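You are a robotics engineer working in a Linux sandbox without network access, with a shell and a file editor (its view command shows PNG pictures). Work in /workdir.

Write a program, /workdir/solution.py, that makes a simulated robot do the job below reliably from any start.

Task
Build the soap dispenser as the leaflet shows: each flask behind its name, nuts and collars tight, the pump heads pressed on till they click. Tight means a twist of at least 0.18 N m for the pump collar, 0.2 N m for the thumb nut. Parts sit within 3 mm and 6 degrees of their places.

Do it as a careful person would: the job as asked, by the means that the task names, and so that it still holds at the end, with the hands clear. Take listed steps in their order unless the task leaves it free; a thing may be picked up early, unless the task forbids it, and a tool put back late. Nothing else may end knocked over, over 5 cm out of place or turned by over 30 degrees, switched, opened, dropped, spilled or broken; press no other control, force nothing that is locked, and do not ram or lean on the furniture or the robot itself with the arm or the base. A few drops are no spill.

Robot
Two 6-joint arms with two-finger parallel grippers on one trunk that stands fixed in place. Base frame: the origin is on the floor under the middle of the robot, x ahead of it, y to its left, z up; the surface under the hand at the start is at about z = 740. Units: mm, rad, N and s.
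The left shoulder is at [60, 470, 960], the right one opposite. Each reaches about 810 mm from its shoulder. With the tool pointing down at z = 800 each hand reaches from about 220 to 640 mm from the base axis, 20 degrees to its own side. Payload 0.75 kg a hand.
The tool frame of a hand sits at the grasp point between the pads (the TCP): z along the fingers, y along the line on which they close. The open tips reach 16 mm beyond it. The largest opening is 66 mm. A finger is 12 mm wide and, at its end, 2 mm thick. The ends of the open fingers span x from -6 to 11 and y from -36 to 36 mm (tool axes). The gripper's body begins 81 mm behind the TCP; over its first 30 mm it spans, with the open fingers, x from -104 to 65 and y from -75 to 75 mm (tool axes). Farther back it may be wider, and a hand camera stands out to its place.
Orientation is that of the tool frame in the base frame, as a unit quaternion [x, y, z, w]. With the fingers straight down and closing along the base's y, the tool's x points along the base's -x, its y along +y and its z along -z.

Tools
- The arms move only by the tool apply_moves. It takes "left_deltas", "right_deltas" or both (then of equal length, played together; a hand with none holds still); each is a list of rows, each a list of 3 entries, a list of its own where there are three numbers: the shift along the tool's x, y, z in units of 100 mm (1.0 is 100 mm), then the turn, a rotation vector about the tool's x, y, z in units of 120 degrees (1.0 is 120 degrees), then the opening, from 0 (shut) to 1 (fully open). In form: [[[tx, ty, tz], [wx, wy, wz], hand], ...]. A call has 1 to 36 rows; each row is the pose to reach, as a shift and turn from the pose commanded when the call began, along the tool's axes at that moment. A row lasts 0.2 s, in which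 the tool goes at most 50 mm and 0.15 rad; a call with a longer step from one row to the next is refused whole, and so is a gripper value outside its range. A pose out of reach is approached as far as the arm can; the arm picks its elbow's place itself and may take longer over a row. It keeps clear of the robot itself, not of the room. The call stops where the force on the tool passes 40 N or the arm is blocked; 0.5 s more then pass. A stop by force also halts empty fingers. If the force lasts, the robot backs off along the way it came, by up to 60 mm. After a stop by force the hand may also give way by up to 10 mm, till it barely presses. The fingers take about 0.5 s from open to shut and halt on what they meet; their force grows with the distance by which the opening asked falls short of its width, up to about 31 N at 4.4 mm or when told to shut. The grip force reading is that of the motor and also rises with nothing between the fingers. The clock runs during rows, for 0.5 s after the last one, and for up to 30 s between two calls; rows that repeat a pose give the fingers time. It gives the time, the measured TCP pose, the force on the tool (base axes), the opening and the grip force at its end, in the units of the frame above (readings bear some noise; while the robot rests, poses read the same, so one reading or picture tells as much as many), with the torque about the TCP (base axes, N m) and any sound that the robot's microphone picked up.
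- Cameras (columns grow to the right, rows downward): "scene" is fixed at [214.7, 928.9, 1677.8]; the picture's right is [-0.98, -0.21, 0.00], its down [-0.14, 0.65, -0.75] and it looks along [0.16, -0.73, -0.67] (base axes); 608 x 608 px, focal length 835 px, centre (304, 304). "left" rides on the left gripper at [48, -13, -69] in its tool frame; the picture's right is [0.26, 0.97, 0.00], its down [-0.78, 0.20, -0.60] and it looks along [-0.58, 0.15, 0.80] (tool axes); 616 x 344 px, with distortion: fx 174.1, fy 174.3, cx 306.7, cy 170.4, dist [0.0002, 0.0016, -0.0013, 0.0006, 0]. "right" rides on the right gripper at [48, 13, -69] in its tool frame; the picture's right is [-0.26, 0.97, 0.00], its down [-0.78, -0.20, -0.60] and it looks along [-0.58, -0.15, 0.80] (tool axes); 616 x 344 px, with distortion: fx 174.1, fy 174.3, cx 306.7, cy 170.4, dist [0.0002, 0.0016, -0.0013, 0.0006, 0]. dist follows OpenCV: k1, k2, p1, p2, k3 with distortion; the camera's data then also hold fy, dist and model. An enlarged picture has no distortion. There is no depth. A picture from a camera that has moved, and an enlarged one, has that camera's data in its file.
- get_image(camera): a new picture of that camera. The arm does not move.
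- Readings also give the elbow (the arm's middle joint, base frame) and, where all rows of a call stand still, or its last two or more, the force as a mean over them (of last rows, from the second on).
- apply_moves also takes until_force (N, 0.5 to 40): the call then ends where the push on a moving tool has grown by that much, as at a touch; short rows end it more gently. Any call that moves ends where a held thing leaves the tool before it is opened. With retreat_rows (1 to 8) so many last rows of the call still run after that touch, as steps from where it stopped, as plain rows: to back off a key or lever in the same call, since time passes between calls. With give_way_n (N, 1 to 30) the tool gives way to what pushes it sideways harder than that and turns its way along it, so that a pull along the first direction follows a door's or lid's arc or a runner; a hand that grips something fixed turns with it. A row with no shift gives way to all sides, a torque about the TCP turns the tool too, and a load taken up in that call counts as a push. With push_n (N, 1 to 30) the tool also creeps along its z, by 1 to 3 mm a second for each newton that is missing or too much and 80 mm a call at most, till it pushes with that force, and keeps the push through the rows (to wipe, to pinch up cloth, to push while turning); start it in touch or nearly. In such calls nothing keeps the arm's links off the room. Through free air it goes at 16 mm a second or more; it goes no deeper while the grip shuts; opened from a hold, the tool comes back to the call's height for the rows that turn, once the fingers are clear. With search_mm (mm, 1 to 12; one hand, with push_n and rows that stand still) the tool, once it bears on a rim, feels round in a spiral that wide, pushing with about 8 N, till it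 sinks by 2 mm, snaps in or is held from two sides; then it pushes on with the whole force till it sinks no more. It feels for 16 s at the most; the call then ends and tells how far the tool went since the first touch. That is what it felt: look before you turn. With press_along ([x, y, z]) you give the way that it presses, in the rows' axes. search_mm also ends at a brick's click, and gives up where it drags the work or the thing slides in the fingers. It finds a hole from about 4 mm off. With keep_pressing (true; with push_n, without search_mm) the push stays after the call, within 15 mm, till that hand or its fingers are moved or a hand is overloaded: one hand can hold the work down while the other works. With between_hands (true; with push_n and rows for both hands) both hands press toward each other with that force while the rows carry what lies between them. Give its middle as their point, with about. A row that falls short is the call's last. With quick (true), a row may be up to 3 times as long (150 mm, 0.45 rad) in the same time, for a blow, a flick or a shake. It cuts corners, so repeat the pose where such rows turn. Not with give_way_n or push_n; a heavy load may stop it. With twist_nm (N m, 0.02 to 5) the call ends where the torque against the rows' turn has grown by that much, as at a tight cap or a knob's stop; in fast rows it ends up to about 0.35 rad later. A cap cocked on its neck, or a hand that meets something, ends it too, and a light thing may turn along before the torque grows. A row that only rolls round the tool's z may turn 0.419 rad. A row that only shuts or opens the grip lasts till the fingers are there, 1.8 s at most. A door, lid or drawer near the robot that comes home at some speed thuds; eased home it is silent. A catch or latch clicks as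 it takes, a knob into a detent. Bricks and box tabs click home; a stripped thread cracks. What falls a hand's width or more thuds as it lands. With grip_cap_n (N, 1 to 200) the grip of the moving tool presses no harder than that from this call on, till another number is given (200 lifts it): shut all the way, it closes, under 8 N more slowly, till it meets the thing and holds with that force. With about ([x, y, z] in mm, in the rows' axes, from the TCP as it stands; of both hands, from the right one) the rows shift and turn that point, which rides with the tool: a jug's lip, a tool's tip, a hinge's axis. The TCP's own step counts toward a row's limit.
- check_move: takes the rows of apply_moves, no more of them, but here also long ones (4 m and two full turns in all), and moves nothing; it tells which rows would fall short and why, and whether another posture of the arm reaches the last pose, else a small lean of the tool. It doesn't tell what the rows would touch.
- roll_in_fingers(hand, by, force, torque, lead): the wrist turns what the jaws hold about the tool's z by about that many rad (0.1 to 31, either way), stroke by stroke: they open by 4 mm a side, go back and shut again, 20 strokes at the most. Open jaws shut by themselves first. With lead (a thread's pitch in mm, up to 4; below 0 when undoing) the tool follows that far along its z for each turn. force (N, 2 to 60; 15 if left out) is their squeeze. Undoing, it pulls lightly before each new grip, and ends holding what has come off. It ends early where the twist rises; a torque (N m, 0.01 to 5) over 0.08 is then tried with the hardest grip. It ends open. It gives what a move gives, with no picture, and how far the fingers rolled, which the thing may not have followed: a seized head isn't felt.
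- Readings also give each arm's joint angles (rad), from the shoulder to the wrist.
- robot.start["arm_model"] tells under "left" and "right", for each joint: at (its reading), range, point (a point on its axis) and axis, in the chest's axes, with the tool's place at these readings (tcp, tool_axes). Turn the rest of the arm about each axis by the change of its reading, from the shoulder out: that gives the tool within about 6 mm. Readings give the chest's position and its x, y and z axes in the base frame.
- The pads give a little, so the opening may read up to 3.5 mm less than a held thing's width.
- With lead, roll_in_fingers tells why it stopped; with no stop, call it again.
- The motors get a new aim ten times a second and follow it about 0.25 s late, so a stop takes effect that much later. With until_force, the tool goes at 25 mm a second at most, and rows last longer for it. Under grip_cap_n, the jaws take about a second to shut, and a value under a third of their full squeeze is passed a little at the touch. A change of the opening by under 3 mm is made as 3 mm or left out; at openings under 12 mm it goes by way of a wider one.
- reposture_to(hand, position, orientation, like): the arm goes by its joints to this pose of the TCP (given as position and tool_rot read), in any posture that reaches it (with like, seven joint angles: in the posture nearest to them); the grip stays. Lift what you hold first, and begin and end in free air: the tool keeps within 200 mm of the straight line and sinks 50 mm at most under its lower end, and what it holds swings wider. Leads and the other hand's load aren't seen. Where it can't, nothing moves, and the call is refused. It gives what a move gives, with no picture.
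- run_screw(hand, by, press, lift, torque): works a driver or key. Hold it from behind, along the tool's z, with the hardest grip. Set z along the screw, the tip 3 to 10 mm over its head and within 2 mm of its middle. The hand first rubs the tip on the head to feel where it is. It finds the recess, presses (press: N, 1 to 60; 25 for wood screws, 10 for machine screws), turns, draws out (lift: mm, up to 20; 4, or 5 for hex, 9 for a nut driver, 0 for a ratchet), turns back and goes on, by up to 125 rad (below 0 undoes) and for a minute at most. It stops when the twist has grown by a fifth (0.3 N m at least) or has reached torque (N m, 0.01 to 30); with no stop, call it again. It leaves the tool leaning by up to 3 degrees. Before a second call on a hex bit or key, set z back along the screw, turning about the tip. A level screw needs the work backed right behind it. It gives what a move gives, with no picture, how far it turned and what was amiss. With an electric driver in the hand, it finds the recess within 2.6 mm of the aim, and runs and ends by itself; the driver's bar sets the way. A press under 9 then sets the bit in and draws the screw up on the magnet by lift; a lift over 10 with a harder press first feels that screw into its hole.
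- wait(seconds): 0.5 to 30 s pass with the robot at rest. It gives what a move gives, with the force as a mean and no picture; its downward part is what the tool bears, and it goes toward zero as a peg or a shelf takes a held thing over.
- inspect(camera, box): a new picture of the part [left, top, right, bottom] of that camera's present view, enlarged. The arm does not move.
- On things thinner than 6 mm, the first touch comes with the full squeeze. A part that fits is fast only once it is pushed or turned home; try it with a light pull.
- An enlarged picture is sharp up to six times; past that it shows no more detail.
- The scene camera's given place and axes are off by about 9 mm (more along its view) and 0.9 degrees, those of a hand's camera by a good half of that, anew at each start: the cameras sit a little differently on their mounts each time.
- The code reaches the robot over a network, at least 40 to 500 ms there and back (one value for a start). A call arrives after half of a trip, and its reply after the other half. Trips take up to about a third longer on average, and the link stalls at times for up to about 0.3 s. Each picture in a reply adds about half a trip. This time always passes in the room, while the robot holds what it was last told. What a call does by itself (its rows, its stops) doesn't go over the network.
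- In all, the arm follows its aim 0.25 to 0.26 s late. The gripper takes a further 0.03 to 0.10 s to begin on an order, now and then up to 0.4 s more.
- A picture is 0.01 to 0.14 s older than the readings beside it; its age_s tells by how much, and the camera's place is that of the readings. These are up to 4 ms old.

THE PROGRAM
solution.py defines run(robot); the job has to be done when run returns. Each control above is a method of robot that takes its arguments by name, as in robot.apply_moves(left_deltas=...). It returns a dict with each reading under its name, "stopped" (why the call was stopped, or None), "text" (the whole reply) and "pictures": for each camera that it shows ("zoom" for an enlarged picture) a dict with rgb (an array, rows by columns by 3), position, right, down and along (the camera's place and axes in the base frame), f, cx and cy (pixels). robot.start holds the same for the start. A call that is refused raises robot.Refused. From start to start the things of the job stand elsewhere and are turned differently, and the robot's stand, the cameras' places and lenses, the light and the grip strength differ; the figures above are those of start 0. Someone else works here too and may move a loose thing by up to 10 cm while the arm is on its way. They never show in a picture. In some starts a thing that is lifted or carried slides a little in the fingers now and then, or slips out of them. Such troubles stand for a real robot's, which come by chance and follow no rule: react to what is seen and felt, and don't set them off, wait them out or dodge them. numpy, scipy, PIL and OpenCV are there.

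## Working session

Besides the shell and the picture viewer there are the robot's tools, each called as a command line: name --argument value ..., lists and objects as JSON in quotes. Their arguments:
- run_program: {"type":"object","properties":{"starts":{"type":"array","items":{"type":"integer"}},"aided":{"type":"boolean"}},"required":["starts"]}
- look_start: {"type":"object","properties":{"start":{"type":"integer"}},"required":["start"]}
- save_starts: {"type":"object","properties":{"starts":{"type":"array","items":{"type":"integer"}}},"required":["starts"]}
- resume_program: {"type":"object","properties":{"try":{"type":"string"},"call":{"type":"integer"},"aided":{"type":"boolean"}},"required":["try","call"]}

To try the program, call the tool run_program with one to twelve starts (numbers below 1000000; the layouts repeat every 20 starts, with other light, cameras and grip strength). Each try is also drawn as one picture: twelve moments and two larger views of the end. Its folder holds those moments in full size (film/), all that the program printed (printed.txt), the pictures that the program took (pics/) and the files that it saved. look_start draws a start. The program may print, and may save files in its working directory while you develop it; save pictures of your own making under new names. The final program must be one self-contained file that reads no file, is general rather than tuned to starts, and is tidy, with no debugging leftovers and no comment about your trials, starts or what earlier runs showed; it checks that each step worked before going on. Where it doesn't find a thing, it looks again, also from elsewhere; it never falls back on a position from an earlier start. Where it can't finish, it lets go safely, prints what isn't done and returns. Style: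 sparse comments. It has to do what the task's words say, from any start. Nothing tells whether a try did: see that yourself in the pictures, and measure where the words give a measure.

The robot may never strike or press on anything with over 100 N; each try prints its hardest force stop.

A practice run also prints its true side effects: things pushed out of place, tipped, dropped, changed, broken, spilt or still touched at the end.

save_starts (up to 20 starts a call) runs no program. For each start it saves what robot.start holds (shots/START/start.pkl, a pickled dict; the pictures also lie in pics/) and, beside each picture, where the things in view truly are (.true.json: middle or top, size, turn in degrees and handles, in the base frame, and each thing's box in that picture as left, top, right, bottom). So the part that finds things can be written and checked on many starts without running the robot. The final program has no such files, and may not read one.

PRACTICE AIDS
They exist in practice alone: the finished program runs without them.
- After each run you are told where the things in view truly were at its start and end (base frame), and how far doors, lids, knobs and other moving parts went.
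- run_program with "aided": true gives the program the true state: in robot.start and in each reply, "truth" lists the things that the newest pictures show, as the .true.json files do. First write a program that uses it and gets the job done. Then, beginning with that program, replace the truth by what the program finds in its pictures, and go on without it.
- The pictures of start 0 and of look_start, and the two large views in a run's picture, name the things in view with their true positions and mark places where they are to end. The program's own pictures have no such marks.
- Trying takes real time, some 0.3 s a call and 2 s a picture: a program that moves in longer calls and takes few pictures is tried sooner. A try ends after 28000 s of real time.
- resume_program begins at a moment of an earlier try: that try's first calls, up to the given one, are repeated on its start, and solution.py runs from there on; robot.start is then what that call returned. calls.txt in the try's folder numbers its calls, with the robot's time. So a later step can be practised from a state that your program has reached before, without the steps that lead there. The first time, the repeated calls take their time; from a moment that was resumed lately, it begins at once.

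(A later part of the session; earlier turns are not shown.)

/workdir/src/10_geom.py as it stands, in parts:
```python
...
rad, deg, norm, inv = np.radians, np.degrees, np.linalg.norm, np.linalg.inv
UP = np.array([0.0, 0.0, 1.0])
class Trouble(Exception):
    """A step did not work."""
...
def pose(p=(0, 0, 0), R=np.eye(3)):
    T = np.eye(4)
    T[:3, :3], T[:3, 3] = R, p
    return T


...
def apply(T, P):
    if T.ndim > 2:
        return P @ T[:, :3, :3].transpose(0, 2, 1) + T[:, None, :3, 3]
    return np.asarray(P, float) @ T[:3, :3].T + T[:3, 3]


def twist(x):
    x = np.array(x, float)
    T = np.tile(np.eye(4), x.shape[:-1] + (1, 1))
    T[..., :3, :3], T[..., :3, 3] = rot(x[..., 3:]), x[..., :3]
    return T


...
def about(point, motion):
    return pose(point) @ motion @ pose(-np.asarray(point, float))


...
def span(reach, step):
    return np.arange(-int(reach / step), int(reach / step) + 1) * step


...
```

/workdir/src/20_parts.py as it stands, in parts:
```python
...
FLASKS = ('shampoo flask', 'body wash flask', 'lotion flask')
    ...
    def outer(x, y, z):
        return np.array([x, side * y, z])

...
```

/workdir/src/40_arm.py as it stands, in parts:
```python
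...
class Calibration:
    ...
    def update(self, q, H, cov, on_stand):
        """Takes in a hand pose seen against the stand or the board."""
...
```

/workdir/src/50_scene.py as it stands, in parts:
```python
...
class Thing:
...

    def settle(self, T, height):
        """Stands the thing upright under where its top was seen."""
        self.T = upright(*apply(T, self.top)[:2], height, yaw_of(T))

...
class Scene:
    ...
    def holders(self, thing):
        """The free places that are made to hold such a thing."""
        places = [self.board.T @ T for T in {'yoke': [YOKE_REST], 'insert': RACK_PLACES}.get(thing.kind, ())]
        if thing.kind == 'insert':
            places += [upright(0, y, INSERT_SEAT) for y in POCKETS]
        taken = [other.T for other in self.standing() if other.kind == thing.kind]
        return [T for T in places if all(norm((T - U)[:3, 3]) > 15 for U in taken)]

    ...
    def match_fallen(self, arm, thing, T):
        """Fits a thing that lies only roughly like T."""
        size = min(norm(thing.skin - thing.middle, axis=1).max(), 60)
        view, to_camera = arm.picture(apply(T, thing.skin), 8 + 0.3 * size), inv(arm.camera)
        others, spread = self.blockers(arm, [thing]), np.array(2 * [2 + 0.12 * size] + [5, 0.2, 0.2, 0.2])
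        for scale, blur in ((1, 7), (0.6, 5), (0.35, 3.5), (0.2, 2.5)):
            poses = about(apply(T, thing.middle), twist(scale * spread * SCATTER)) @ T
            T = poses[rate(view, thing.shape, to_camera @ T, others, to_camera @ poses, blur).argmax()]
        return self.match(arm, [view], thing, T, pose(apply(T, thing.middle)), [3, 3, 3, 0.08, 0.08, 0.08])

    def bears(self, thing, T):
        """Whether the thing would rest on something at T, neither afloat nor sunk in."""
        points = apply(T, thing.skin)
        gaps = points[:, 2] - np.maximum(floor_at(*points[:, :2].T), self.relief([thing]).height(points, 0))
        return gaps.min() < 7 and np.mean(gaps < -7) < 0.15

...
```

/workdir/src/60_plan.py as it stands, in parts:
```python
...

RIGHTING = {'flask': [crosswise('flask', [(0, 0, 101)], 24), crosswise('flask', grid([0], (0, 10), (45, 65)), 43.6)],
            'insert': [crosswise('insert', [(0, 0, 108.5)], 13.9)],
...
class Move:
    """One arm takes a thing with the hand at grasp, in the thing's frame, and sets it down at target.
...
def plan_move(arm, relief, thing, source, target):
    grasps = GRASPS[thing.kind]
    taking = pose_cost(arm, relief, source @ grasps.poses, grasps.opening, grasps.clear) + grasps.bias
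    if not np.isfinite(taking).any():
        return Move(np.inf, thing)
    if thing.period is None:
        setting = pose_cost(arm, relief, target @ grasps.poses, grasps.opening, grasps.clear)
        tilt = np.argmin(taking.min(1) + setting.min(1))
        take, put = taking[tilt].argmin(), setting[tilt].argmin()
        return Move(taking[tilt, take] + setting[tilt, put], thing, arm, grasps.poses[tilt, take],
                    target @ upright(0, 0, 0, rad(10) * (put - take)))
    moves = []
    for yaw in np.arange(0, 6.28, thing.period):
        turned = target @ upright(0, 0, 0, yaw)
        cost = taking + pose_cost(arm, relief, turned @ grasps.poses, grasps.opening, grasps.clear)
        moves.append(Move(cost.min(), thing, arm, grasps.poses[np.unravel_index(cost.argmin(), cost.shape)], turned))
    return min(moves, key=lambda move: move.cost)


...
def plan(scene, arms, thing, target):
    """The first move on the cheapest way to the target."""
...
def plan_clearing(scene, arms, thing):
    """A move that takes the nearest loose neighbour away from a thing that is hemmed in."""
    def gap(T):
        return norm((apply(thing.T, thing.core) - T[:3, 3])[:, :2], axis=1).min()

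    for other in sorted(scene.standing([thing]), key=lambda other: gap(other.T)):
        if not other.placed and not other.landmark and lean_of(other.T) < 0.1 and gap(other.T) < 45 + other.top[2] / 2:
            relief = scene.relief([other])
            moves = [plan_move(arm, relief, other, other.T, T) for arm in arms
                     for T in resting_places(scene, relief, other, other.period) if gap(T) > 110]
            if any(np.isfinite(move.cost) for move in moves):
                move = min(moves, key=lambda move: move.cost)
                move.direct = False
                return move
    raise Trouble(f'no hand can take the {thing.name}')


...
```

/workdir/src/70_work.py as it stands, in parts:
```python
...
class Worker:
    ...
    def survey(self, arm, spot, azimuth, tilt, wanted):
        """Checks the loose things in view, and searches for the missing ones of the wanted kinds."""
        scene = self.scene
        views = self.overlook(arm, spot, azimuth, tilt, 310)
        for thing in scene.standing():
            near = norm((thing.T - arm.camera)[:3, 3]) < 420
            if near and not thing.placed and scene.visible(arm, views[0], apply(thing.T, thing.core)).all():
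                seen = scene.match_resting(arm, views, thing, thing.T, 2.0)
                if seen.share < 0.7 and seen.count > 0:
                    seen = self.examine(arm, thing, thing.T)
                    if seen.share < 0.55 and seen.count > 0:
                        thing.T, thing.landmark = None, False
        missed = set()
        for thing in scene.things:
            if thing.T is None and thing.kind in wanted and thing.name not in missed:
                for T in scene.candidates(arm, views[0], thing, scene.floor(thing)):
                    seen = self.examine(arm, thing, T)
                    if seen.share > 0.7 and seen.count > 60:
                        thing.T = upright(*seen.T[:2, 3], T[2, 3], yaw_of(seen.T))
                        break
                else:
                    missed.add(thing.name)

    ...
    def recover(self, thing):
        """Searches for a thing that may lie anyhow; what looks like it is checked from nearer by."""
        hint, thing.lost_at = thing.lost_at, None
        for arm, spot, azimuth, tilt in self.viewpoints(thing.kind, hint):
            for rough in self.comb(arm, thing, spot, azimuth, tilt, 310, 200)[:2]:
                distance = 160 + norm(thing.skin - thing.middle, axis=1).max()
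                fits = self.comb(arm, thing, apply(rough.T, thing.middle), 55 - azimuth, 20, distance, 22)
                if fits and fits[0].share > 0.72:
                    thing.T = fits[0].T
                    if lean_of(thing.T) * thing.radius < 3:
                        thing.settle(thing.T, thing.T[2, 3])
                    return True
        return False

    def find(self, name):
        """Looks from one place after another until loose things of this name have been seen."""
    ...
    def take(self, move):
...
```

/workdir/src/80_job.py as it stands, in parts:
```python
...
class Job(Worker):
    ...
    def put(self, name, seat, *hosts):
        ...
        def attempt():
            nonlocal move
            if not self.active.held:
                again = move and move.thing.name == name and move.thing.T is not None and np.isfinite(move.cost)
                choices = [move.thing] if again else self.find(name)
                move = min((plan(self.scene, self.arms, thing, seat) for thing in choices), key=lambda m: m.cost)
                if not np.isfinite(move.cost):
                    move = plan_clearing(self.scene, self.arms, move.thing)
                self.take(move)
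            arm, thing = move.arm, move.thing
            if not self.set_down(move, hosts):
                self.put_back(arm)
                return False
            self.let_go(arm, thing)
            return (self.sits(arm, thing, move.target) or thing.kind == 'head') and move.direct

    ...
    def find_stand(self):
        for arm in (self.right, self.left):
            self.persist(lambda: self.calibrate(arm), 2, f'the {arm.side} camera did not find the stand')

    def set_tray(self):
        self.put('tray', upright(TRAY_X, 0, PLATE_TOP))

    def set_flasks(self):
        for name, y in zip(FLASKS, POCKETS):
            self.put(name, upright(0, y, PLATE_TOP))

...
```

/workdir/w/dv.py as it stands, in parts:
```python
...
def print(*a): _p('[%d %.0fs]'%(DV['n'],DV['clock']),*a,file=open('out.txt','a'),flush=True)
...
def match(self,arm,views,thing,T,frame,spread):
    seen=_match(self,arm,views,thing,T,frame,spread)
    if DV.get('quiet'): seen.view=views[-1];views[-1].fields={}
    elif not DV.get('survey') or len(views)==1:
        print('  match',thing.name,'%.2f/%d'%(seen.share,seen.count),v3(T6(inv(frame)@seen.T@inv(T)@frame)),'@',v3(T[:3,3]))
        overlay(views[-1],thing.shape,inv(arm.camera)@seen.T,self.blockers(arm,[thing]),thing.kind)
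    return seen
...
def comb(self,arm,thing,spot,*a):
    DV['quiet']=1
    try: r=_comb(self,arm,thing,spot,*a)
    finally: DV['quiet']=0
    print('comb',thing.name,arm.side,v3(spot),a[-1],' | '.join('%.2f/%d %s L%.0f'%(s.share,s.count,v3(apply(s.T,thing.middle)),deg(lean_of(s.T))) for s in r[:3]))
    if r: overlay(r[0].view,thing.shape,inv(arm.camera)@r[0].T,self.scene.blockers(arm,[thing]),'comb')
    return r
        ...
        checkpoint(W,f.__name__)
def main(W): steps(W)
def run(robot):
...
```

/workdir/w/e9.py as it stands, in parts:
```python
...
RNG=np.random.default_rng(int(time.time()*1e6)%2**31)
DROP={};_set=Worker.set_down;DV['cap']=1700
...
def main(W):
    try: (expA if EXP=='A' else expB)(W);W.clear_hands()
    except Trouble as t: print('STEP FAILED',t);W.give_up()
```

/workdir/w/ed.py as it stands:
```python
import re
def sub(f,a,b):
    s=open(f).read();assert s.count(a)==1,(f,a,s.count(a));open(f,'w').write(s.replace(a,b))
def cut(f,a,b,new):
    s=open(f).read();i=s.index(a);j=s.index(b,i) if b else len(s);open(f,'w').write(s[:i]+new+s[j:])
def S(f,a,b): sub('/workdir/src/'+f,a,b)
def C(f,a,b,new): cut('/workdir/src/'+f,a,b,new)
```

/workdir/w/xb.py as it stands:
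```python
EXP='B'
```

```bash
cd /workdir; cat > /tmp/p4.py <<'EOF'
exec(open('/workdir/w/ed.py').read())
f='50_scene.py'
S(f,"""        return self.match(arm, [view], thing, T, pose(apply(T, thing.middle)), [3, 3, 3, 0.08, 0.08, 0.08])
""","""        frame, spread = pose(apply(T, thing.middle)), [3, 3, 3, 0.08, 0.08, 0.08]
        fits = [self.match(arm, [view], thing, T, frame, spread)]
        if thing.kind == 'flask' and 0.55 < fits[0].share < 0.9:
            # The upper face also fits where the flask is rolled about it.
            T = fits[0].T
            rolls = about(apply(T, thing.middle) + 22 * UP, twist(np.outer(span(0.6, 0.15), np.r_[0, 0, 0, T[:3, 2]])))
            fits += [self.match(arm, [view], thing, roll @ T, frame, spread) for roll in rolls]
        return max(fits, key=lambda seen: seen.merit)
""")
S(f,'''        """Whether the thing would rest on something at T, neither afloat nor sunk in."""
''','''        """Whether the thing would rest in a holder or on something at T, neither afloat nor sunk in."""
        if any(norm(apply(T - holder, thing.middle)) < 10 for holder in self.holders(thing)):
            return True
''')
S('60_plan.py',"(45, 65)), 43.6)","(25, 45, 65)), 43.6)")
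sub('/workdir/w/e9.py',"def main(W):","""def expC(W):
    DROP.update({f:1 for f in FLASKS});W.find_stand();W.set_tray();W.set_flasks()
def main(W):""")
sub('/workdir/w/e9.py',"(expA if EXP=='A' else expB)(W)","globals()['exp'+EXP[RNG.integers(len(EXP))]](W)")
EOF
python3 /tmp/p4.py; echo "EXP='BBC'" > w/xb.py; python3 w/build.py w/dv.py w/e9.py w/xb.py; cat > w/rec.sh <<'EOF'
#!/bin/bash
# recovery events of a run
for d in runs/$1_start*; do echo "== ${d##*start}"; grep -E "DROPPED|Trying again|STEP FAILED|Traceback|END|direct False|sits -> False|feel [a-z]* False|comb.* 22 .*L|TEXT" $d/out.txt | grep -vE "again: dropped|stops so far|heard" | sed -e 's/ flask//; s/ TEXT//; s/direct False//; s/\.[0-9] / /g; s/^\[[0-9]* /[/; s/comb.* 22 /comb /; s/ | .*//; s/reach_for //; s/Trying again: the//' | cut -c1-${2:-70} | uniq -f1 | head -${3:-24}; done
EOF
chmod +x w/rec.sh
```

```text
(no output)
```

run_program --starts '[48,49,50,51,52,53,54,55]'

```text
start 48: the program ran to its end; ended at 548 s after 503 calls; force stops 0; side effects: none; picture: runs/028_start48/film.png
truly, at the start (base frame, mm): shampoo flask middle [469.0, 301.0, 809.0], turned -95.0 degrees; pump insert middle [564.0, -89.0, 821.0], turned -90.0 degrees; body wash flask middle [559.0, 351.0, 809.0], turned -89.0 degrees; pump insert middle [564.0, -144.0, 821.0], turned -90.0 degrees; lotion flask middle [469.0, 391.0, 809.0], turned -83.0 degrees; pump insert middle [564.0, -199.0, 821.0], turned -90.0 degrees; locking yoke middle [324.0, 101.0, 766.0], turned -90.0 degrees; drip tray middle [315.0, 334.0, 761.0], turned 71.0 degrees; pump collar middle [482.0, -92.0, 760.0], turned -104.0 degrees; pump head middle [398.0, -79.0, 763.0], turned -90.0 degrees; pump collar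 middle [494.0, -154.0, 760.0], turned 158.0 degrees; pump head middle [388.0, -151.0, 763.0], turned 156.0 degrees; pump collar middle [479.0, -205.0, 760.0], turned -90.0 degrees; pump head middle [398.0, -205.0, 763.0], turned -90.0 degrees; thumb nut middle [324.0, -99.0, 758.0], turned -90.0 degrees; thumb nut middle [324.0, -169.0, 758.0], turned -90.0 degrees
truly, at the end (base frame, mm): shampoo flask middle [530.0, 161.0, 821.0], turned 0.0 degrees; pump insert middle [564.0, -89.0, 821.0], turned -90.0 degrees; body wash flask middle [530.0, 101.0, 821.0], turned 0.0 degrees; pump insert middle [564.0, -144.0, 821.0], turned -90.0 degrees; lotion flask middle [529.0, 41.0, 821.0], turned 90.0 degrees; pump insert middle [564.0, -199.0, 821.0], turned -90.0 degrees; locking yoke middle [324.0, 101.0, 766.0], turned -90.0 degrees; drip tray middle [469.0, 102.0, 773.0], turned -90.0 degrees; pump collar middle [482.0, -92.0, 760.0], turned -104.0 degrees; pump head middle [398.0, -79.0, 763.0], turned -90.0 degrees; pump collar middle [494.0, -154.0, 760.0], turned 158.0 degrees; pump head middle [388.0, -151.0, 763.0], turned 156.0 degrees; pump collar middle [479.0, -205.0, 760.0], turned -90.0 degrees; pump head middle [398.0, -205.0, 763.0], turned -90.0 degrees; thumb nut middle [324.0, -99.0, 758.0], turned -90.0 degrees; thumb nut middle [324.0, -169.0, 758.0], turned -90.0 degrees

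start 49: the program ran to its end; ended at 1454 s after 1434 calls; force stops 1, the hardest at 40 N; side effects: none; picture: runs/028_start49/film.png
truly, at the start (base frame, mm): shampoo flask middle [522.0, 260.0, 809.0], turned -98.0 degrees; pump insert middle [595.0, -135.0, 821.0], turned -93.0 degrees; body wash flask middle [615.0, 305.0, 809.0], turned -92.0 degrees; pump insert middle [591.0, -189.0, 821.0], turned -93.0 degrees; lotion flask middle [527.0, 350.0, 809.0], turned -86.0 degrees; pump insert middle [588.0, -244.0, 821.0], turned -93.0 degrees; locking yoke middle [366.0, 69.0, 766.0], turned -93.0 degrees; drip tray middle [373.0, 291.0, 761.0], turned 64.0 degrees; pump collar middle [510.0, -120.0, 760.0], turned -93.0 degrees; pump head middle [430.0, -115.0, 763.0], turned -93.0 degrees; pump collar middle [507.0, -183.0, 760.0], turned -93.0 degrees; pump head middle [425.0, -172.0, 763.0], turned 63.0 degrees; pump collar middle [518.0, -243.0, 760.0], turned 80.0 degrees; pump head middle [423.0, -241.0, 763.0], turned -93.0 degrees; thumb nut middle [350.0, -112.0, 758.0], turned -62.0 degrees; thumb nut middle [350.0, -201.0, 758.0], turned -93.0 degrees
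truly, at the end (base frame, mm): shampoo flask middle [553.0, 234.0, 809.0], turned -90.0 degrees; pump insert middle [595.0, -135.0, 821.0], turned -93.0 degrees; body wash flask middle [616.0, 304.0, 809.0], turned -92.0 degrees; pump insert middle [592.0, -190.0, 821.0], turned -93.0 degrees; lotion flask middle [529.0, 350.0, 809.0], turned -86.0 degrees; pump insert middle [589.0, -245.0, 821.0], turned -93.0 degrees; locking yoke middle [367.0, 69.0, 766.0], turned -93.0 degrees; drip tray middle [374.0, 291.0, 761.0], turned 64.0 degrees; pump collar middle [511.0, -120.0, 760.0], turned -93.0 degrees; pump head middle [430.0, -116.0, 763.0], turned -93.0 degrees; pump collar middle [457.0, 114.0, 760.0], turned 133.0 degrees; pump head middle [442.0, 65.0, 763.0], turned -92.0 degrees; pump collar middle [519.0, -244.0, 760.0], turned 80.0 degrees; pump head middle [462.0, 153.0, 763.0], turned 169.0 degrees; thumb nut middle [350.0, -113.0, 758.0], turned -62.0 degrees; thumb nut middle [351.0, -201.0, 758.0], turned -93.0 degrees

start 50: the program ran to its end; ended at 498 s after 468 calls; force stops 0; side effects: none; picture: runs/028_start50/film.png
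truly, at the start (base frame, mm): shampoo flask middle [471.0, 259.0, 809.0], turned -95.0 degrees; pump insert middle [563.0, -132.0, 821.0], turned -90.0 degrees; body wash flask middle [561.0, 308.0, 809.0], turned -89.0 degrees; pump insert middle [563.0, -187.0, 821.0], turned -90.0 degrees; lotion flask middle [472.0, 349.0, 809.0], turned -83.0 degrees; pump insert middle [563.0, -242.0, 821.0], turned -90.0 degrees; locking yoke middle [325.0, 60.0, 766.0], turned -90.0 degrees; drip tray middle [366.0, 299.0, 761.0], turned -90.0 degrees; pump collar middle [478.0, -121.0, 760.0], turned -90.0 degrees; pump head middle [398.0, -121.0, 763.0], turned -90.0 degrees; pump collar middle [495.0, -194.0, 760.0], turned 50.0 degrees; pump head middle [397.0, -184.0, 763.0], turned -90.0 degrees; pump collar middle [487.0, -257.0, 760.0], turned -73.0 degrees; pump head middle [397.0, -247.0, 763.0], turned -90.0 degrees; thumb nut middle [323.0, -140.0, 758.0], turned -90.0 degrees; thumb nut middle [335.0, -205.0, 758.0], turned -119.0 degrees
truly, at the end (base frame, mm): shampoo flask middle [531.0, 118.0, 821.0], turned -1.0 degrees; body wash flask middle [530.0, 59.0, 821.0], turned 0.0 degrees; pump insert middle [563.0, -187.0, 821.0], turned -90.0 degrees; lotion flask middle [529.0, -2.0, 821.0], turned 0.0 degrees; pump insert middle [563.0, -242.0, 821.0], turned -90.0 degrees; locking yoke middle [325.0, 60.0, 766.0], turned -90.0 degrees; drip tray middle [470.0, 60.0, 773.0], turned -90.0 degrees; pump collar middle [478.0, -121.0, 760.0], turned -90.0 degrees; pump head middle [398.0, -121.0, 763.0], turned -90.0 degrees; pump collar middle [495.0, -194.0, 760.0], turned 50.0 degrees; pump head middle [397.0, -184.0, 763.0], turned -90.0 degrees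; pump collar middle [488.0, -257.0, 760.0], turned -73.0 degrees; pump head middle [397.0, -247.0, 763.0], turned -90.0 degrees; thumb nut middle [323.0, -140.0, 758.0], turned -90.0 degrees; thumb nut middle [335.0, -205.0, 758.0], turned -119.0 degrees

start 51: the program ran to its end; ended at 529 s after 543 calls; force stops 0; side effects: none; picture: runs/028_start51/film.png
truly, at the start (base frame, mm): shampoo flask middle [505.0, 208.0, 809.0], turned -99.0 degrees; pump insert middle [571.0, -187.0, 821.0], turned -94.0 degrees; body wash flask middle [599.0, 252.0, 809.0], turned -93.0 degrees; pump insert middle [567.0, -242.0, 821.0], turned -94.0 degrees; lotion flask middle [512.0, 298.0, 809.0], turned -87.0 degrees; pump insert middle [563.0, -297.0, 821.0], turned -94.0 degrees; locking yoke middle [346.0, 20.0, 766.0], turned -94.0 degrees; drip tray middle [403.0, 256.0, 761.0], turned -94.0 degrees; pump collar middle [496.0, -185.0, 760.0], turned 17.0 degrees; pump head middle [406.0, -168.0, 763.0], turned 40.0 degrees; pump collar middle [483.0, -234.0, 760.0], turned -94.0 degrees; pump head middle [402.0, -228.0, 763.0], turned -94.0 degrees; pump collar middle [478.0, -297.0, 760.0], turned -94.0 degrees; pump head middle [391.0, -305.0, 763.0], turned -44.0 degrees; thumb nut middle [312.0, -162.0, 758.0], turned 74.0 degrees; thumb nut middle [310.0, -263.0, 758.0], turned 145.0 degrees
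truly, at the end (base frame, mm): shampoo flask middle [505.0, 209.0, 809.0], turned -99.0 degrees; pump insert middle [571.0, -187.0, 821.0], turned -94.0 degrees; body wash flask middle [599.0, 252.0, 809.0], turned -93.0 degrees; pump insert middle [567.0, -242.0, 821.0], turned -94.0 degrees; lotion flask middle [512.0, 298.0, 809.0], turned -87.0 degrees; pump insert middle [563.0, -297.0, 821.0], turned -94.0 degrees; locking yoke middle [346.0, 20.0, 766.0], turned -94.0 degrees; drip tray middle [403.0, 256.0, 761.0], turned -94.0 degrees; pump collar middle [504.0, -133.0, 768.0], turned -94.0 degrees; pump head middle [392.0, -109.0, 763.0], turned 72.0 degrees; pump collar middle [439.0, 62.0, 760.0], turned 27.0 degrees; pump head middle [422.0, 12.0, 763.0], turned -94.0 degrees; pump collar middle [444.0, 143.0, 760.0], turned -52.0 degrees; pump head middle [427.0, 104.0, 763.0], turned -95.0 degrees; thumb nut middle [313.0, -162.0, 758.0], turned 74.0 degrees; thumb nut middle [310.0, -262.0, 758.0], turned 145.0 degrees

start 52: the program ran to its end; ended at 791 s after 636 calls; force stops 0; side effects: none; picture: runs/028_start52/film.png
truly, at the start (base frame, mm): shampoo flask middle [450.0, 159.0, 809.0], turned -99.0 degrees; pump insert middle [517.0, -236.0, 821.0], turned -94.0 degrees; body wash flask middle [544.0, 203.0, 809.0], turned -93.0 degrees; pump insert middle [513.0, -291.0, 821.0], turned -94.0 degrees; lotion flask middle [474.0, 262.0, 809.0], turned 102.0 degrees; pump insert middle [509.0, -346.0, 821.0], turned -94.0 degrees; locking yoke middle [291.0, -30.0, 766.0], turned -94.0 degrees; drip tray middle [348.0, 207.0, 761.0], turned -94.0 degrees; pump collar middle [433.0, -220.0, 760.0], turned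 -94.0 degrees; pump head middle [352.0, -215.0, 763.0], turned -94.0 degrees; pump collar middle [428.0, -283.0, 760.0], turned -94.0 degrees; pump head middle [348.0, -277.0, 763.0], turned -94.0 degrees; pump collar middle [424.0, -346.0, 760.0], turned -94.0 degrees; pump head middle [343.0, -340.0, 763.0], turned -94.0 degrees; thumb nut middle [277.0, -229.0, 758.0], turned -94.0 degrees; thumb nut middle [272.0, -299.0, 758.0], turned -94.0 degrees
truly, at the end (base frame, mm): shampoo flask middle [450.0, 160.0, 809.0], turned -99.0 degrees; pump insert middle [517.0, -236.0, 821.0], turned -94.0 degrees; body wash flask middle [544.0, 203.0, 809.0], turned -93.0 degrees; pump insert middle [513.0, -291.0, 821.0], turned -94.0 degrees; lotion flask middle [474.0, 262.0, 809.0], turned 102.0 degrees; locking yoke middle [291.0, -30.0, 766.0], turned -94.0 degrees; drip tray middle [348.0, 207.0, 761.0], turned -94.0 degrees; pump collar middle [387.0, 93.0, 760.0], turned -24.0 degrees; pump head middle [374.0, 55.0, 763.0], turned -94.0 degrees; pump collar middle [480.0, -307.0, 768.0], turned -74.0 degrees; pump head middle [348.0, -277.0, 763.0], turned -94.0 degrees; pump collar middle [466.0, -267.0, 768.0], turned -131.0 degrees; pump head middle [366.0, -36.0, 763.0], turned -94.0 degrees; thumb nut middle [277.0, -229.0, 758.0], turned -94.0 degrees; thumb nut middle [272.0, -299.0, 758.0], turned -94.0 degrees

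start 53: the program ran to its end; ended at 487 s after 420 calls; force stops 0; side effects: none; picture: runs/028_start53/film.png
truly, at the start (base frame, mm): shampoo flask middle [487.0, 230.0, 809.0], turned -149.0 degrees; pump insert middle [554.0, -188.0, 821.0], turned -97.0 degrees; body wash flask middle [599.0, 250.0, 809.0], turned -96.0 degrees; pump insert middle [548.0, -243.0, 821.0], turned -97.0 degrees; lotion flask middle [514.0, 300.0, 809.0], turned -90.0 degrees; pump insert middle [542.0, -297.0, 821.0], turned -97.0 degrees; locking yoke middle [337.0, 28.0, 766.0], turned -97.0 degrees; drip tray middle [373.0, 275.0, 761.0], turned 82.0 degrees; pump collar middle [471.0, -169.0, 760.0], turned -97.0 degrees; pump head middle [391.0, -159.0, 763.0], turned -97.0 degrees; pump collar middle [464.0, -231.0, 760.0], turned -97.0 degrees; pump head middle [403.0, -230.0, 763.0], turned -114.0 degrees; pump collar middle [441.0, -294.0, 760.0], turned -106.0 degrees; pump head middle [376.0, -285.0, 763.0], turned -97.0 degrees; thumb nut middle [315.0, -171.0, 758.0], turned -97.0 degrees; thumb nut middle [322.0, -250.0, 758.0], turned 89.0 degrees
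truly, at the end (base frame, mm): shampoo flask middle [548.0, 64.0, 821.0], turned 83.0 degrees; pump insert middle [554.0, -188.0, 821.0], turned -97.0 degrees; body wash flask middle [540.0, 4.0, 821.0], turned -6.0 degrees; pump insert middle [548.0, -243.0, 821.0], turned -97.0 degrees; lotion flask middle [534.0, -55.0, 821.0], turned -98.0 degrees; pump insert middle [542.0, -297.0, 821.0], turned -97.0 degrees; locking yoke middle [337.0, 28.0, 766.0], turned -97.0 degrees; drip tray middle [482.0, 12.0, 773.0], turned 84.0 degrees; pump collar middle [471.0, -169.0, 760.0], turned -97.0 degrees; pump head middle [391.0, -159.0, 763.0], turned -97.0 degrees; pump collar middle [464.0, -231.0, 760.0], turned -97.0 degrees; pump head middle [403.0, -230.0, 763.0], turned -114.0 degrees; pump collar middle [441.0, -294.0, 760.0], turned -106.0 degrees; pump head middle [376.0, -285.0, 763.0], turned -97.0 degrees; thumb nut middle [315.0, -171.0, 758.0], turned -97.0 degrees; thumb nut middle [322.0, -250.0, 758.0], turned 89.0 degrees

start 54: the program ran to its end; ended at 916 s after 694 calls; force stops 0; side effects: none; picture: runs/028_start54/film.png
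truly, at the start (base frame, mm): shampoo flask middle [435.0, 222.0, 809.0], turned -88.0 degrees; pump insert middle [574.0, -154.0, 821.0], turned -83.0 degrees; body wash flask middle [505.0, 272.0, 809.0], turned -39.0 degrees; pump insert middle [580.0, -209.0, 821.0], turned -83.0 degrees; lotion flask middle [425.0, 312.0, 809.0], turned -76.0 degrees; pump insert middle [586.0, -264.0, 821.0], turned -83.0 degrees; locking yoke middle [314.0, 7.0, 766.0], turned -83.0 degrees; drip tray middle [326.0, 250.0, 761.0], turned -83.0 degrees; pump collar middle [488.0, -154.0, 760.0], turned -83.0 degrees; pump head middle [408.0, -163.0, 763.0], turned -83.0 degrees; pump collar middle [495.0, -217.0, 760.0], turned -83.0 degrees; pump head middle [433.0, -208.0, 763.0], turned 78.0 degrees; pump collar middle [503.0, -279.0, 760.0], turned -83.0 degrees; pump head middle [422.0, -288.0, 763.0], turned -83.0 degrees; thumb nut middle [336.0, -192.0, 758.0], turned -83.0 degrees; thumb nut middle [344.0, -261.0, 758.0], turned -83.0 degrees
truly, at the end (base frame, mm): shampoo flask middle [435.0, 222.0, 809.0], turned -88.0 degrees; pump insert middle [573.0, -154.0, 821.0], turned -84.0 degrees; body wash flask middle [505.0, 272.0, 809.0], turned -39.0 degrees; pump insert middle [580.0, -209.0, 821.0], turned -83.0 degrees; lotion flask middle [427.0, 313.0, 809.0], turned -81.0 degrees; pump insert middle [586.0, -263.0, 821.0], turned -83.0 degrees; locking yoke middle [314.0, 7.0, 766.0], turned -83.0 degrees; drip tray middle [326.0, 250.0, 761.0], turned -83.0 degrees; pump collar middle [553.0, -165.0, 760.0], turned -128.0 degrees; pump head middle [378.0, 105.0, 763.0], turned -83.0 degrees; pump collar middle [397.0, 69.0, 760.0], turned 90.0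 degrees; pump head middle [485.0, -168.0, 763.0], turned -60.0 degrees; pump collar middle [386.0, 147.0, 760.0], turned 37.0 degrees; pump head middle [389.0, 14.0, 763.0], turned -83.0 degrees; thumb nut middle [336.0, -191.0, 758.0], turned -83.0 degrees; thumb nut middle [344.0, -261.0, 758.0], turned -83.0 degrees

start 55: the program ran to its end; ended at 1093 s after 888 calls; force stops 0; side effects: none; picture: runs/028_start55/film.png
truly, at the start (base frame, mm): shampoo flask middle [486.0, 207.0, 809.0], turned -91.0 degrees; pump insert middle [531.0, -170.0, 821.0], turned -96.0 degrees; body wash flask middle [573.0, 268.0, 809.0], turned -95.0 degrees; pump insert middle [525.0, -225.0, 821.0], turned -96.0 degrees; lotion flask middle [488.0, 317.0, 809.0], turned -89.0 degrees; pump insert middle [519.0, -279.0, 821.0], turned -96.0 degrees; locking yoke middle [313.0, 45.0, 766.0], turned -96.0 degrees; drip tray middle [329.0, 273.0, 761.0], turned 76.0 degrees; pump collar middle [453.0, -167.0, 760.0], turned -98.0 degrees; pump head middle [367.0, -142.0, 763.0], turned -96.0 degrees; pump collar middle [440.0, -214.0, 760.0], turned -96.0 degrees; pump head middle [360.0, -205.0, 763.0], turned -96.0 degrees; pump collar middle [423.0, -290.0, 760.0], turned -177.0 degrees; pump head middle [353.0, -267.0, 763.0], turned -96.0 degrees; thumb nut middle [291.0, -154.0, 758.0], turned -96.0 degrees; thumb nut middle [283.0, -224.0, 758.0], turned -96.0 degrees
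truly, at the end (base frame, mm): shampoo flask middle [523.0, 82.0, 821.0], turned -7.0 degrees; pump insert middle [531.0, -170.0, 821.0], turned -96.0 degrees; body wash flask middle [517.0, 23.0, 821.0], turned 173.0 degrees; pump insert middle [525.0, -225.0, 821.0], turned -96.0 degrees; lotion flask middle [511.0, -38.0, 821.0], turned -96.0 degrees; pump insert middle [519.0, -279.0, 821.0], turned -96.0 degrees; locking yoke middle [313.0, 45.0, 766.0], turned -96.0 degrees; drip tray middle [458.0, 30.0, 773.0], turned -96.0 degrees; pump collar middle [453.0, -167.0, 760.0], turned -98.0 degrees; pump head middle [367.0, -142.0, 763.0], turned -96.0 degrees; pump collar middle [440.0, -214.0, 760.0], turned -96.0 degrees; pump head middle [360.0, -205.0, 763.0], turned -96.0 degrees; pump collar middle [423.0, -290.0, 760.0], turned -177.0 degrees; pump head middle [353.0, -267.0, 763.0], turned -96.0 degrees; thumb nut middle [291.0, -154.0, 758.0], turned -96.0 degrees; thumb nut middle [283.0, -224.0, 758.0], turned -96.0 degrees
```

```bash
cd /workdir; w/rec.sh 028 64 40 | awk '/^==/{p=($2==49||$2==51||$2==52||$2==54)} p'; for s in 48 50 53 55; do echo $s $(grep -cE "Trying again" runs/028_start$s/out.txt); done; grep -E "Trying again|comb" runs/028_start55/out.txt | sed 's/ flask//; s/\.[0-9] / /g' | cut -c1-100 | grep -v " 200 *$" | head -20
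```

```text
== 49
[36s] collar right cost 3  tilt 30 az -50 at -49 -243 752.0
[62s] DROPPED collar -86 -259 870.4
[81s] comb 0.84/249 -62 -258 760 L178
[81s] collar right cost 13  tilt -6 az 153 at -62 -258 767.9
[130s] sits -> False collar -0 1 0 0 2 -0.0
[130s] collar left cost 10  tilt -38 az 90 at -139 -128 767.8
[179s] sits -> False collar 2 1 -0 -0 -0 2.2
[179s] collar left cost 5  tilt 52 az 44 at -132 44 769.8
[237s]   feel collar False |0 -1 24 f6|2 -1 23 f16 rot -1 0 0.3
[243s]   feel collar False |0 -1 21 f5|0 -0 20 f16 rot -1 0 0.3
[250s]   feel collar False |-1 -3 24 f7|3 -4 23 f16 rot -0 1 0.2
[256s]   feel collar False |-0 -2 23 f8|3 -2 23 f15 rot -0 1 0.0
[263s]   feel collar False |0 -3 24 f7|4 -4 23 f17 rot -1 -0 0.1
[269s]   feel collar False |0 0 21 f4|1 0 20 f14 rot -0 0 0.2
[269s] put_back
[303s]   feel collar False |0 -0 24 f11|3 -1 24 f18 rot -0 1 0.4
[309s]   feel collar False |-0 -0 21 f6|2 -1 21 f14 rot -0 -0 0.
[316s]   feel collar False |-0 -2 25 f8|3 -3 24 f18 rot -0 1 0.2
[322s]   feel collar False |1 -3 25 f8|5 -3 24 f17 rot -1 -0 0.3
[329s]   feel collar False |-1 -1 22 f7|1 -2 21 f16 rot -0 -0 0.
[335s]   feel collar False |0 0 24 f7|3 -0 24 f16 rot -0 1 0.4
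[335s] put_back
[369s]   feel collar False |1 -2 27 f11|5 -2 26 f21 rot -2 -0 0.
[376s]   feel collar False |1 -1 27 f13|4 -2 26 f23 rot -1 1 0.5
[382s]   feel collar False |0 -0 24 f6|1 -0 23 f17 rot -2 -2 0.7
[388s]   feel collar False |3 -1 27 f12|6 -2 26 f22 rot -1 0 0.7
[395s]   feel collar False |0 -2 23 f9|2 -2 22 f19 rot -1 -1 0.6
[400s]   feel collar False |1 -1 26 f12 rot 0 1 0.3
[400s] put_back
[433s]   feel collar False |0 -1 21 f6|2 -1 21 f16 rot -1 -0 0.1
[440s]   feel collar False |-0 -2 23 f7|3 -2 23 f16 rot -0 1 0.6
[447s]   feel collar False |-0 -2 24 f8|3 -3 23 f17 rot -0 1 0.5
[453s]   feel collar False |0 -3 24 f8|3 -3 23 f18 rot -0 1 0.3
[459s]   feel collar False |0 -4 24 f9|3 -4 24 f18 rot -1 -0 0.1
[466s]   feel collar False |-0 -0 21 f6|2 -0 21 f15 rot -0 -0 0.
[466s] put_back
[500s]   feel collar False |-0 -1 23 f6|2 -2 23 f18 rot -0 0 0.1
[507s]   feel collar False |1 -1 22 f3|2 -1 21 f15 rot -1 -1 0.6
[514s]   feel collar False |0 -2 22 f5|1 -1 22 f15 rot -1 -0 0.7
[520s]   feel collar False |2 -1 25 f9|4 -2 24 f19 rot -1 -0 0.2
== 51
[62s] DROPPED collar -54 -306 880.6
[81s] comb 0.83/248 -31 -308 763 L110
[81s] collar right cost 10  tilt -17 az -178 at -39 -308 766.1
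[98s]  collar is not where it was
[165s] DROPPED head -147 -171 883.0
[201s] comb 0.90/290 -139 -127 760 L179
[201s] Trying again: no hand can take the head
[272s] DROPPED collar -78 -210 877.0
[328s] comb 0.71/150 -230 -337 771 L101
[352s] comb 0.88/204 0 -118 788 L86
[352s] Trying again: no hand can take the collar
[412s] DROPPED head -128 -244 872.3
[447s] comb 0.82/195 -144 -247 770 L28
[447s] head right cost 3  tilt 4 az -152 at -138 -246 759.1
[529s] END real 1033 moves 497 pics 320
== 52
[69s] DROPPED collar -56 -242 877.4
[112s] comb 1.00/107 70 -232 775 L120
[112s] Trying again: no hand can take the collar
[167s] head right cost 5  tilt 30 az 159 at -120 -179 752.0
[196s] DROPPED head -128 -179 873.9
[237s] comb 0.91/298 -195 -162 761 L179
[237s] head right cost 13  tilt 9 az -106 at -195 -161 774.3
[292s] sits -> False head 1 0 -0 0 -0 -0.9
[292s] head right cost 10  tilt 53 az 136 at -138 -129 774.4
[336s] sits -> False head -2 -0 0 0 -1 10.8
[336s] head right cost 6  tilt -38 az -46 at -150 -122 764.4
[436s] DROPPED collar -57 -307 877.7
[459s] comb 1.00/142 35 -104 780 L90
[459s] Trying again: no hand can take the collar
[543s] STEP FAILED collar the collar did not go into its place
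[578s] DROPPED head -129 -306 871.6
[652s] comb 0.87/248 -184 -316 761 L179
[652s] head right cost 11  tilt -37 az -88 at -184 -316 774.5
[715s] sits -> False head -2 -2 -2 -13 0 13.6
[715s] head right cost 5  tilt 39 az -43 at -127 -139 762.2
[791s] END real 1385 moves 701 pics 408
== 54
[77s] DROPPED collar -109 -189 847.0
[240s] comb 0.70/150 14 286 776 L86
[272s] comb 0.67/144 1 263 762 L92
[286s] comb 0.75/157 -13 291 766 L92
[286s] collar left cost 5  tilt 54 az 35 at -7 295 766.7
[306s]  collar is not where it was
[396s] DROPPED head -108 -206 858.0
[442s] comb 0.88/238 -65 -197 761 L180
[442s] collar right cost 0  tilt 30 az -50 at -50 -242 752.0
[504s] head right cost 4  tilt 30 az 149 at -119 -180 752.0
[621s] DROPPED collar -227 -38 878.1
[644s] comb 0.80/220 -205 -40 776 L1
[722s] DROPPED head -133 -306 872.5
[767s] comb 0.88/267 -87 -302 761 L179
[767s] head right cost 10  tilt 52 az -57 at -87 -302 774.7
[836s] sits -> False head -2 0 0 0 -0 11.1
[836s] head right cost 6  tilt -38 az -45 at -150 -122 764.9
[916s] END real 1511 moves 677 pics 565
48 5
50 3
53 3
55 9
[92 116s] Trying again: dropped
[117 135s] comb shampoo left -130 240 760 200 0.83/316 -124 117 766 L89 | 0.83/314 -124 117 766 L90 
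[128 151s] comb shampoo left -124 117 766 22 0.76/287 -123 118 778 L90 | 0.69/242 -117 135 788 L91 |
[139 190s] Trying again: the fingers missed the shampoo
[146 213s] Trying again: the shampoo is not where it was
[242 291s] comb shampoo left -130 240 760 200 0.95/280 -129 126 773 L91
[253 306s] comb shampoo left -129 126 773 22 0.96/308 -130 126 773 L90 | 0.95/310 -130 126 774 L91 |
[348 434s] Trying again: dropped
[362 439s] comb body wash left -20 245 790 200 0.86/382 -50 243 773 L89 | 0.86/379 -50 243 773 L89 |
[369 454s] comb body wash left -50 243 773 22 0.82/227 -50 243 774 L90 | 0.82/222 -50 243 774 L90
[383 480s] Trying again: the left arm was stopped: stopped in row 4 (left hand): the held thing left
[397 485s] comb body wash left -130 240 760 200 0.93/304 -86 244 772 L90 | 0.70/169 -69 248 784 L73 
[408 500s] comb body wash left -86 244 772 22 0.87/341 -85 243 774 L90 | 0.76/243 -103 242 774 L90 |
[501 630s] Trying again: dropped
[515 638s] comb lotion left -20 245 790 200 0.83/250 19 238 779 L90
[526 654s] comb lotion left 19 238 779 22 0.99/207 17 237 781 L90 | 0.99/206 17 237 781 L90 | 0.99/1
[538 682s] Trying again: the fingers missed the lotion
[543 688s] Trying again: the lotion is not where it was
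[619 754s] comb lotion left -20 245 790 200 0.97/276 6 246 774 L90 | 0.98/258 5 246 774 L91 | 0.98/2
[630 769s] comb lotion left 6 246 774 22 0.95/288 6 247 773 L90 | 0.95/274 6 246 773 L90 | 0.94/246 
```

```bash
cd /workdir; cat > /tmp/p5.py <<'EOF'
exec(open('/workdir/w/ed.py').read())
S('70_work.py',"if fits and fits[0].share > 0.72:","if fits and fits[0].share > 0.77 and fits[0].count > 170:")
S('60_plan.py',"    raise Trouble(f'no hand can take the {thing.name}')\n","    return Move(np.inf, thing)\n")
C('80_job.py',"                again = move and","                self.take(move)",'''                again = move and move.thing.name == name and move.thing.T is not None
                choices = [move.thing] if again else self.find(name)
                move = min((plan(self.scene, self.arms, thing, seat) for thing in choices), key=lambda m: m.cost)
                if np.isinf(move.cost):
                    move = plan_clearing(self.scene, self.arms, move.thing)
                if np.isinf(move.cost):
                    move.thing.forget()
                    raise Trouble(f'no hand can take the {name}')
''')
p='/workdir/src/70_work.py';t=open(p).read();print(t.count("thing.T, thing.landmark = None, False"));open(p,'w').write(t.replace("thing.T, thing.landmark = None, False","thing.forget()"))
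S('50_scene.py',"    def settle(self, T, height):","""    def forget(self):
        self.T, self.landmark = None, False

    def settle(self, T, height):""")
EOF
python3 /tmp/p5.py; python3 w/build.py && timeout 500 python3 w/mock.py 7 2>&1 | tail -2; cp -r src src_029; python3 w/build.py w/dv.py
```

```text
3
The soap dispenser is built.
sim 1152 s, cpu 24 s
```

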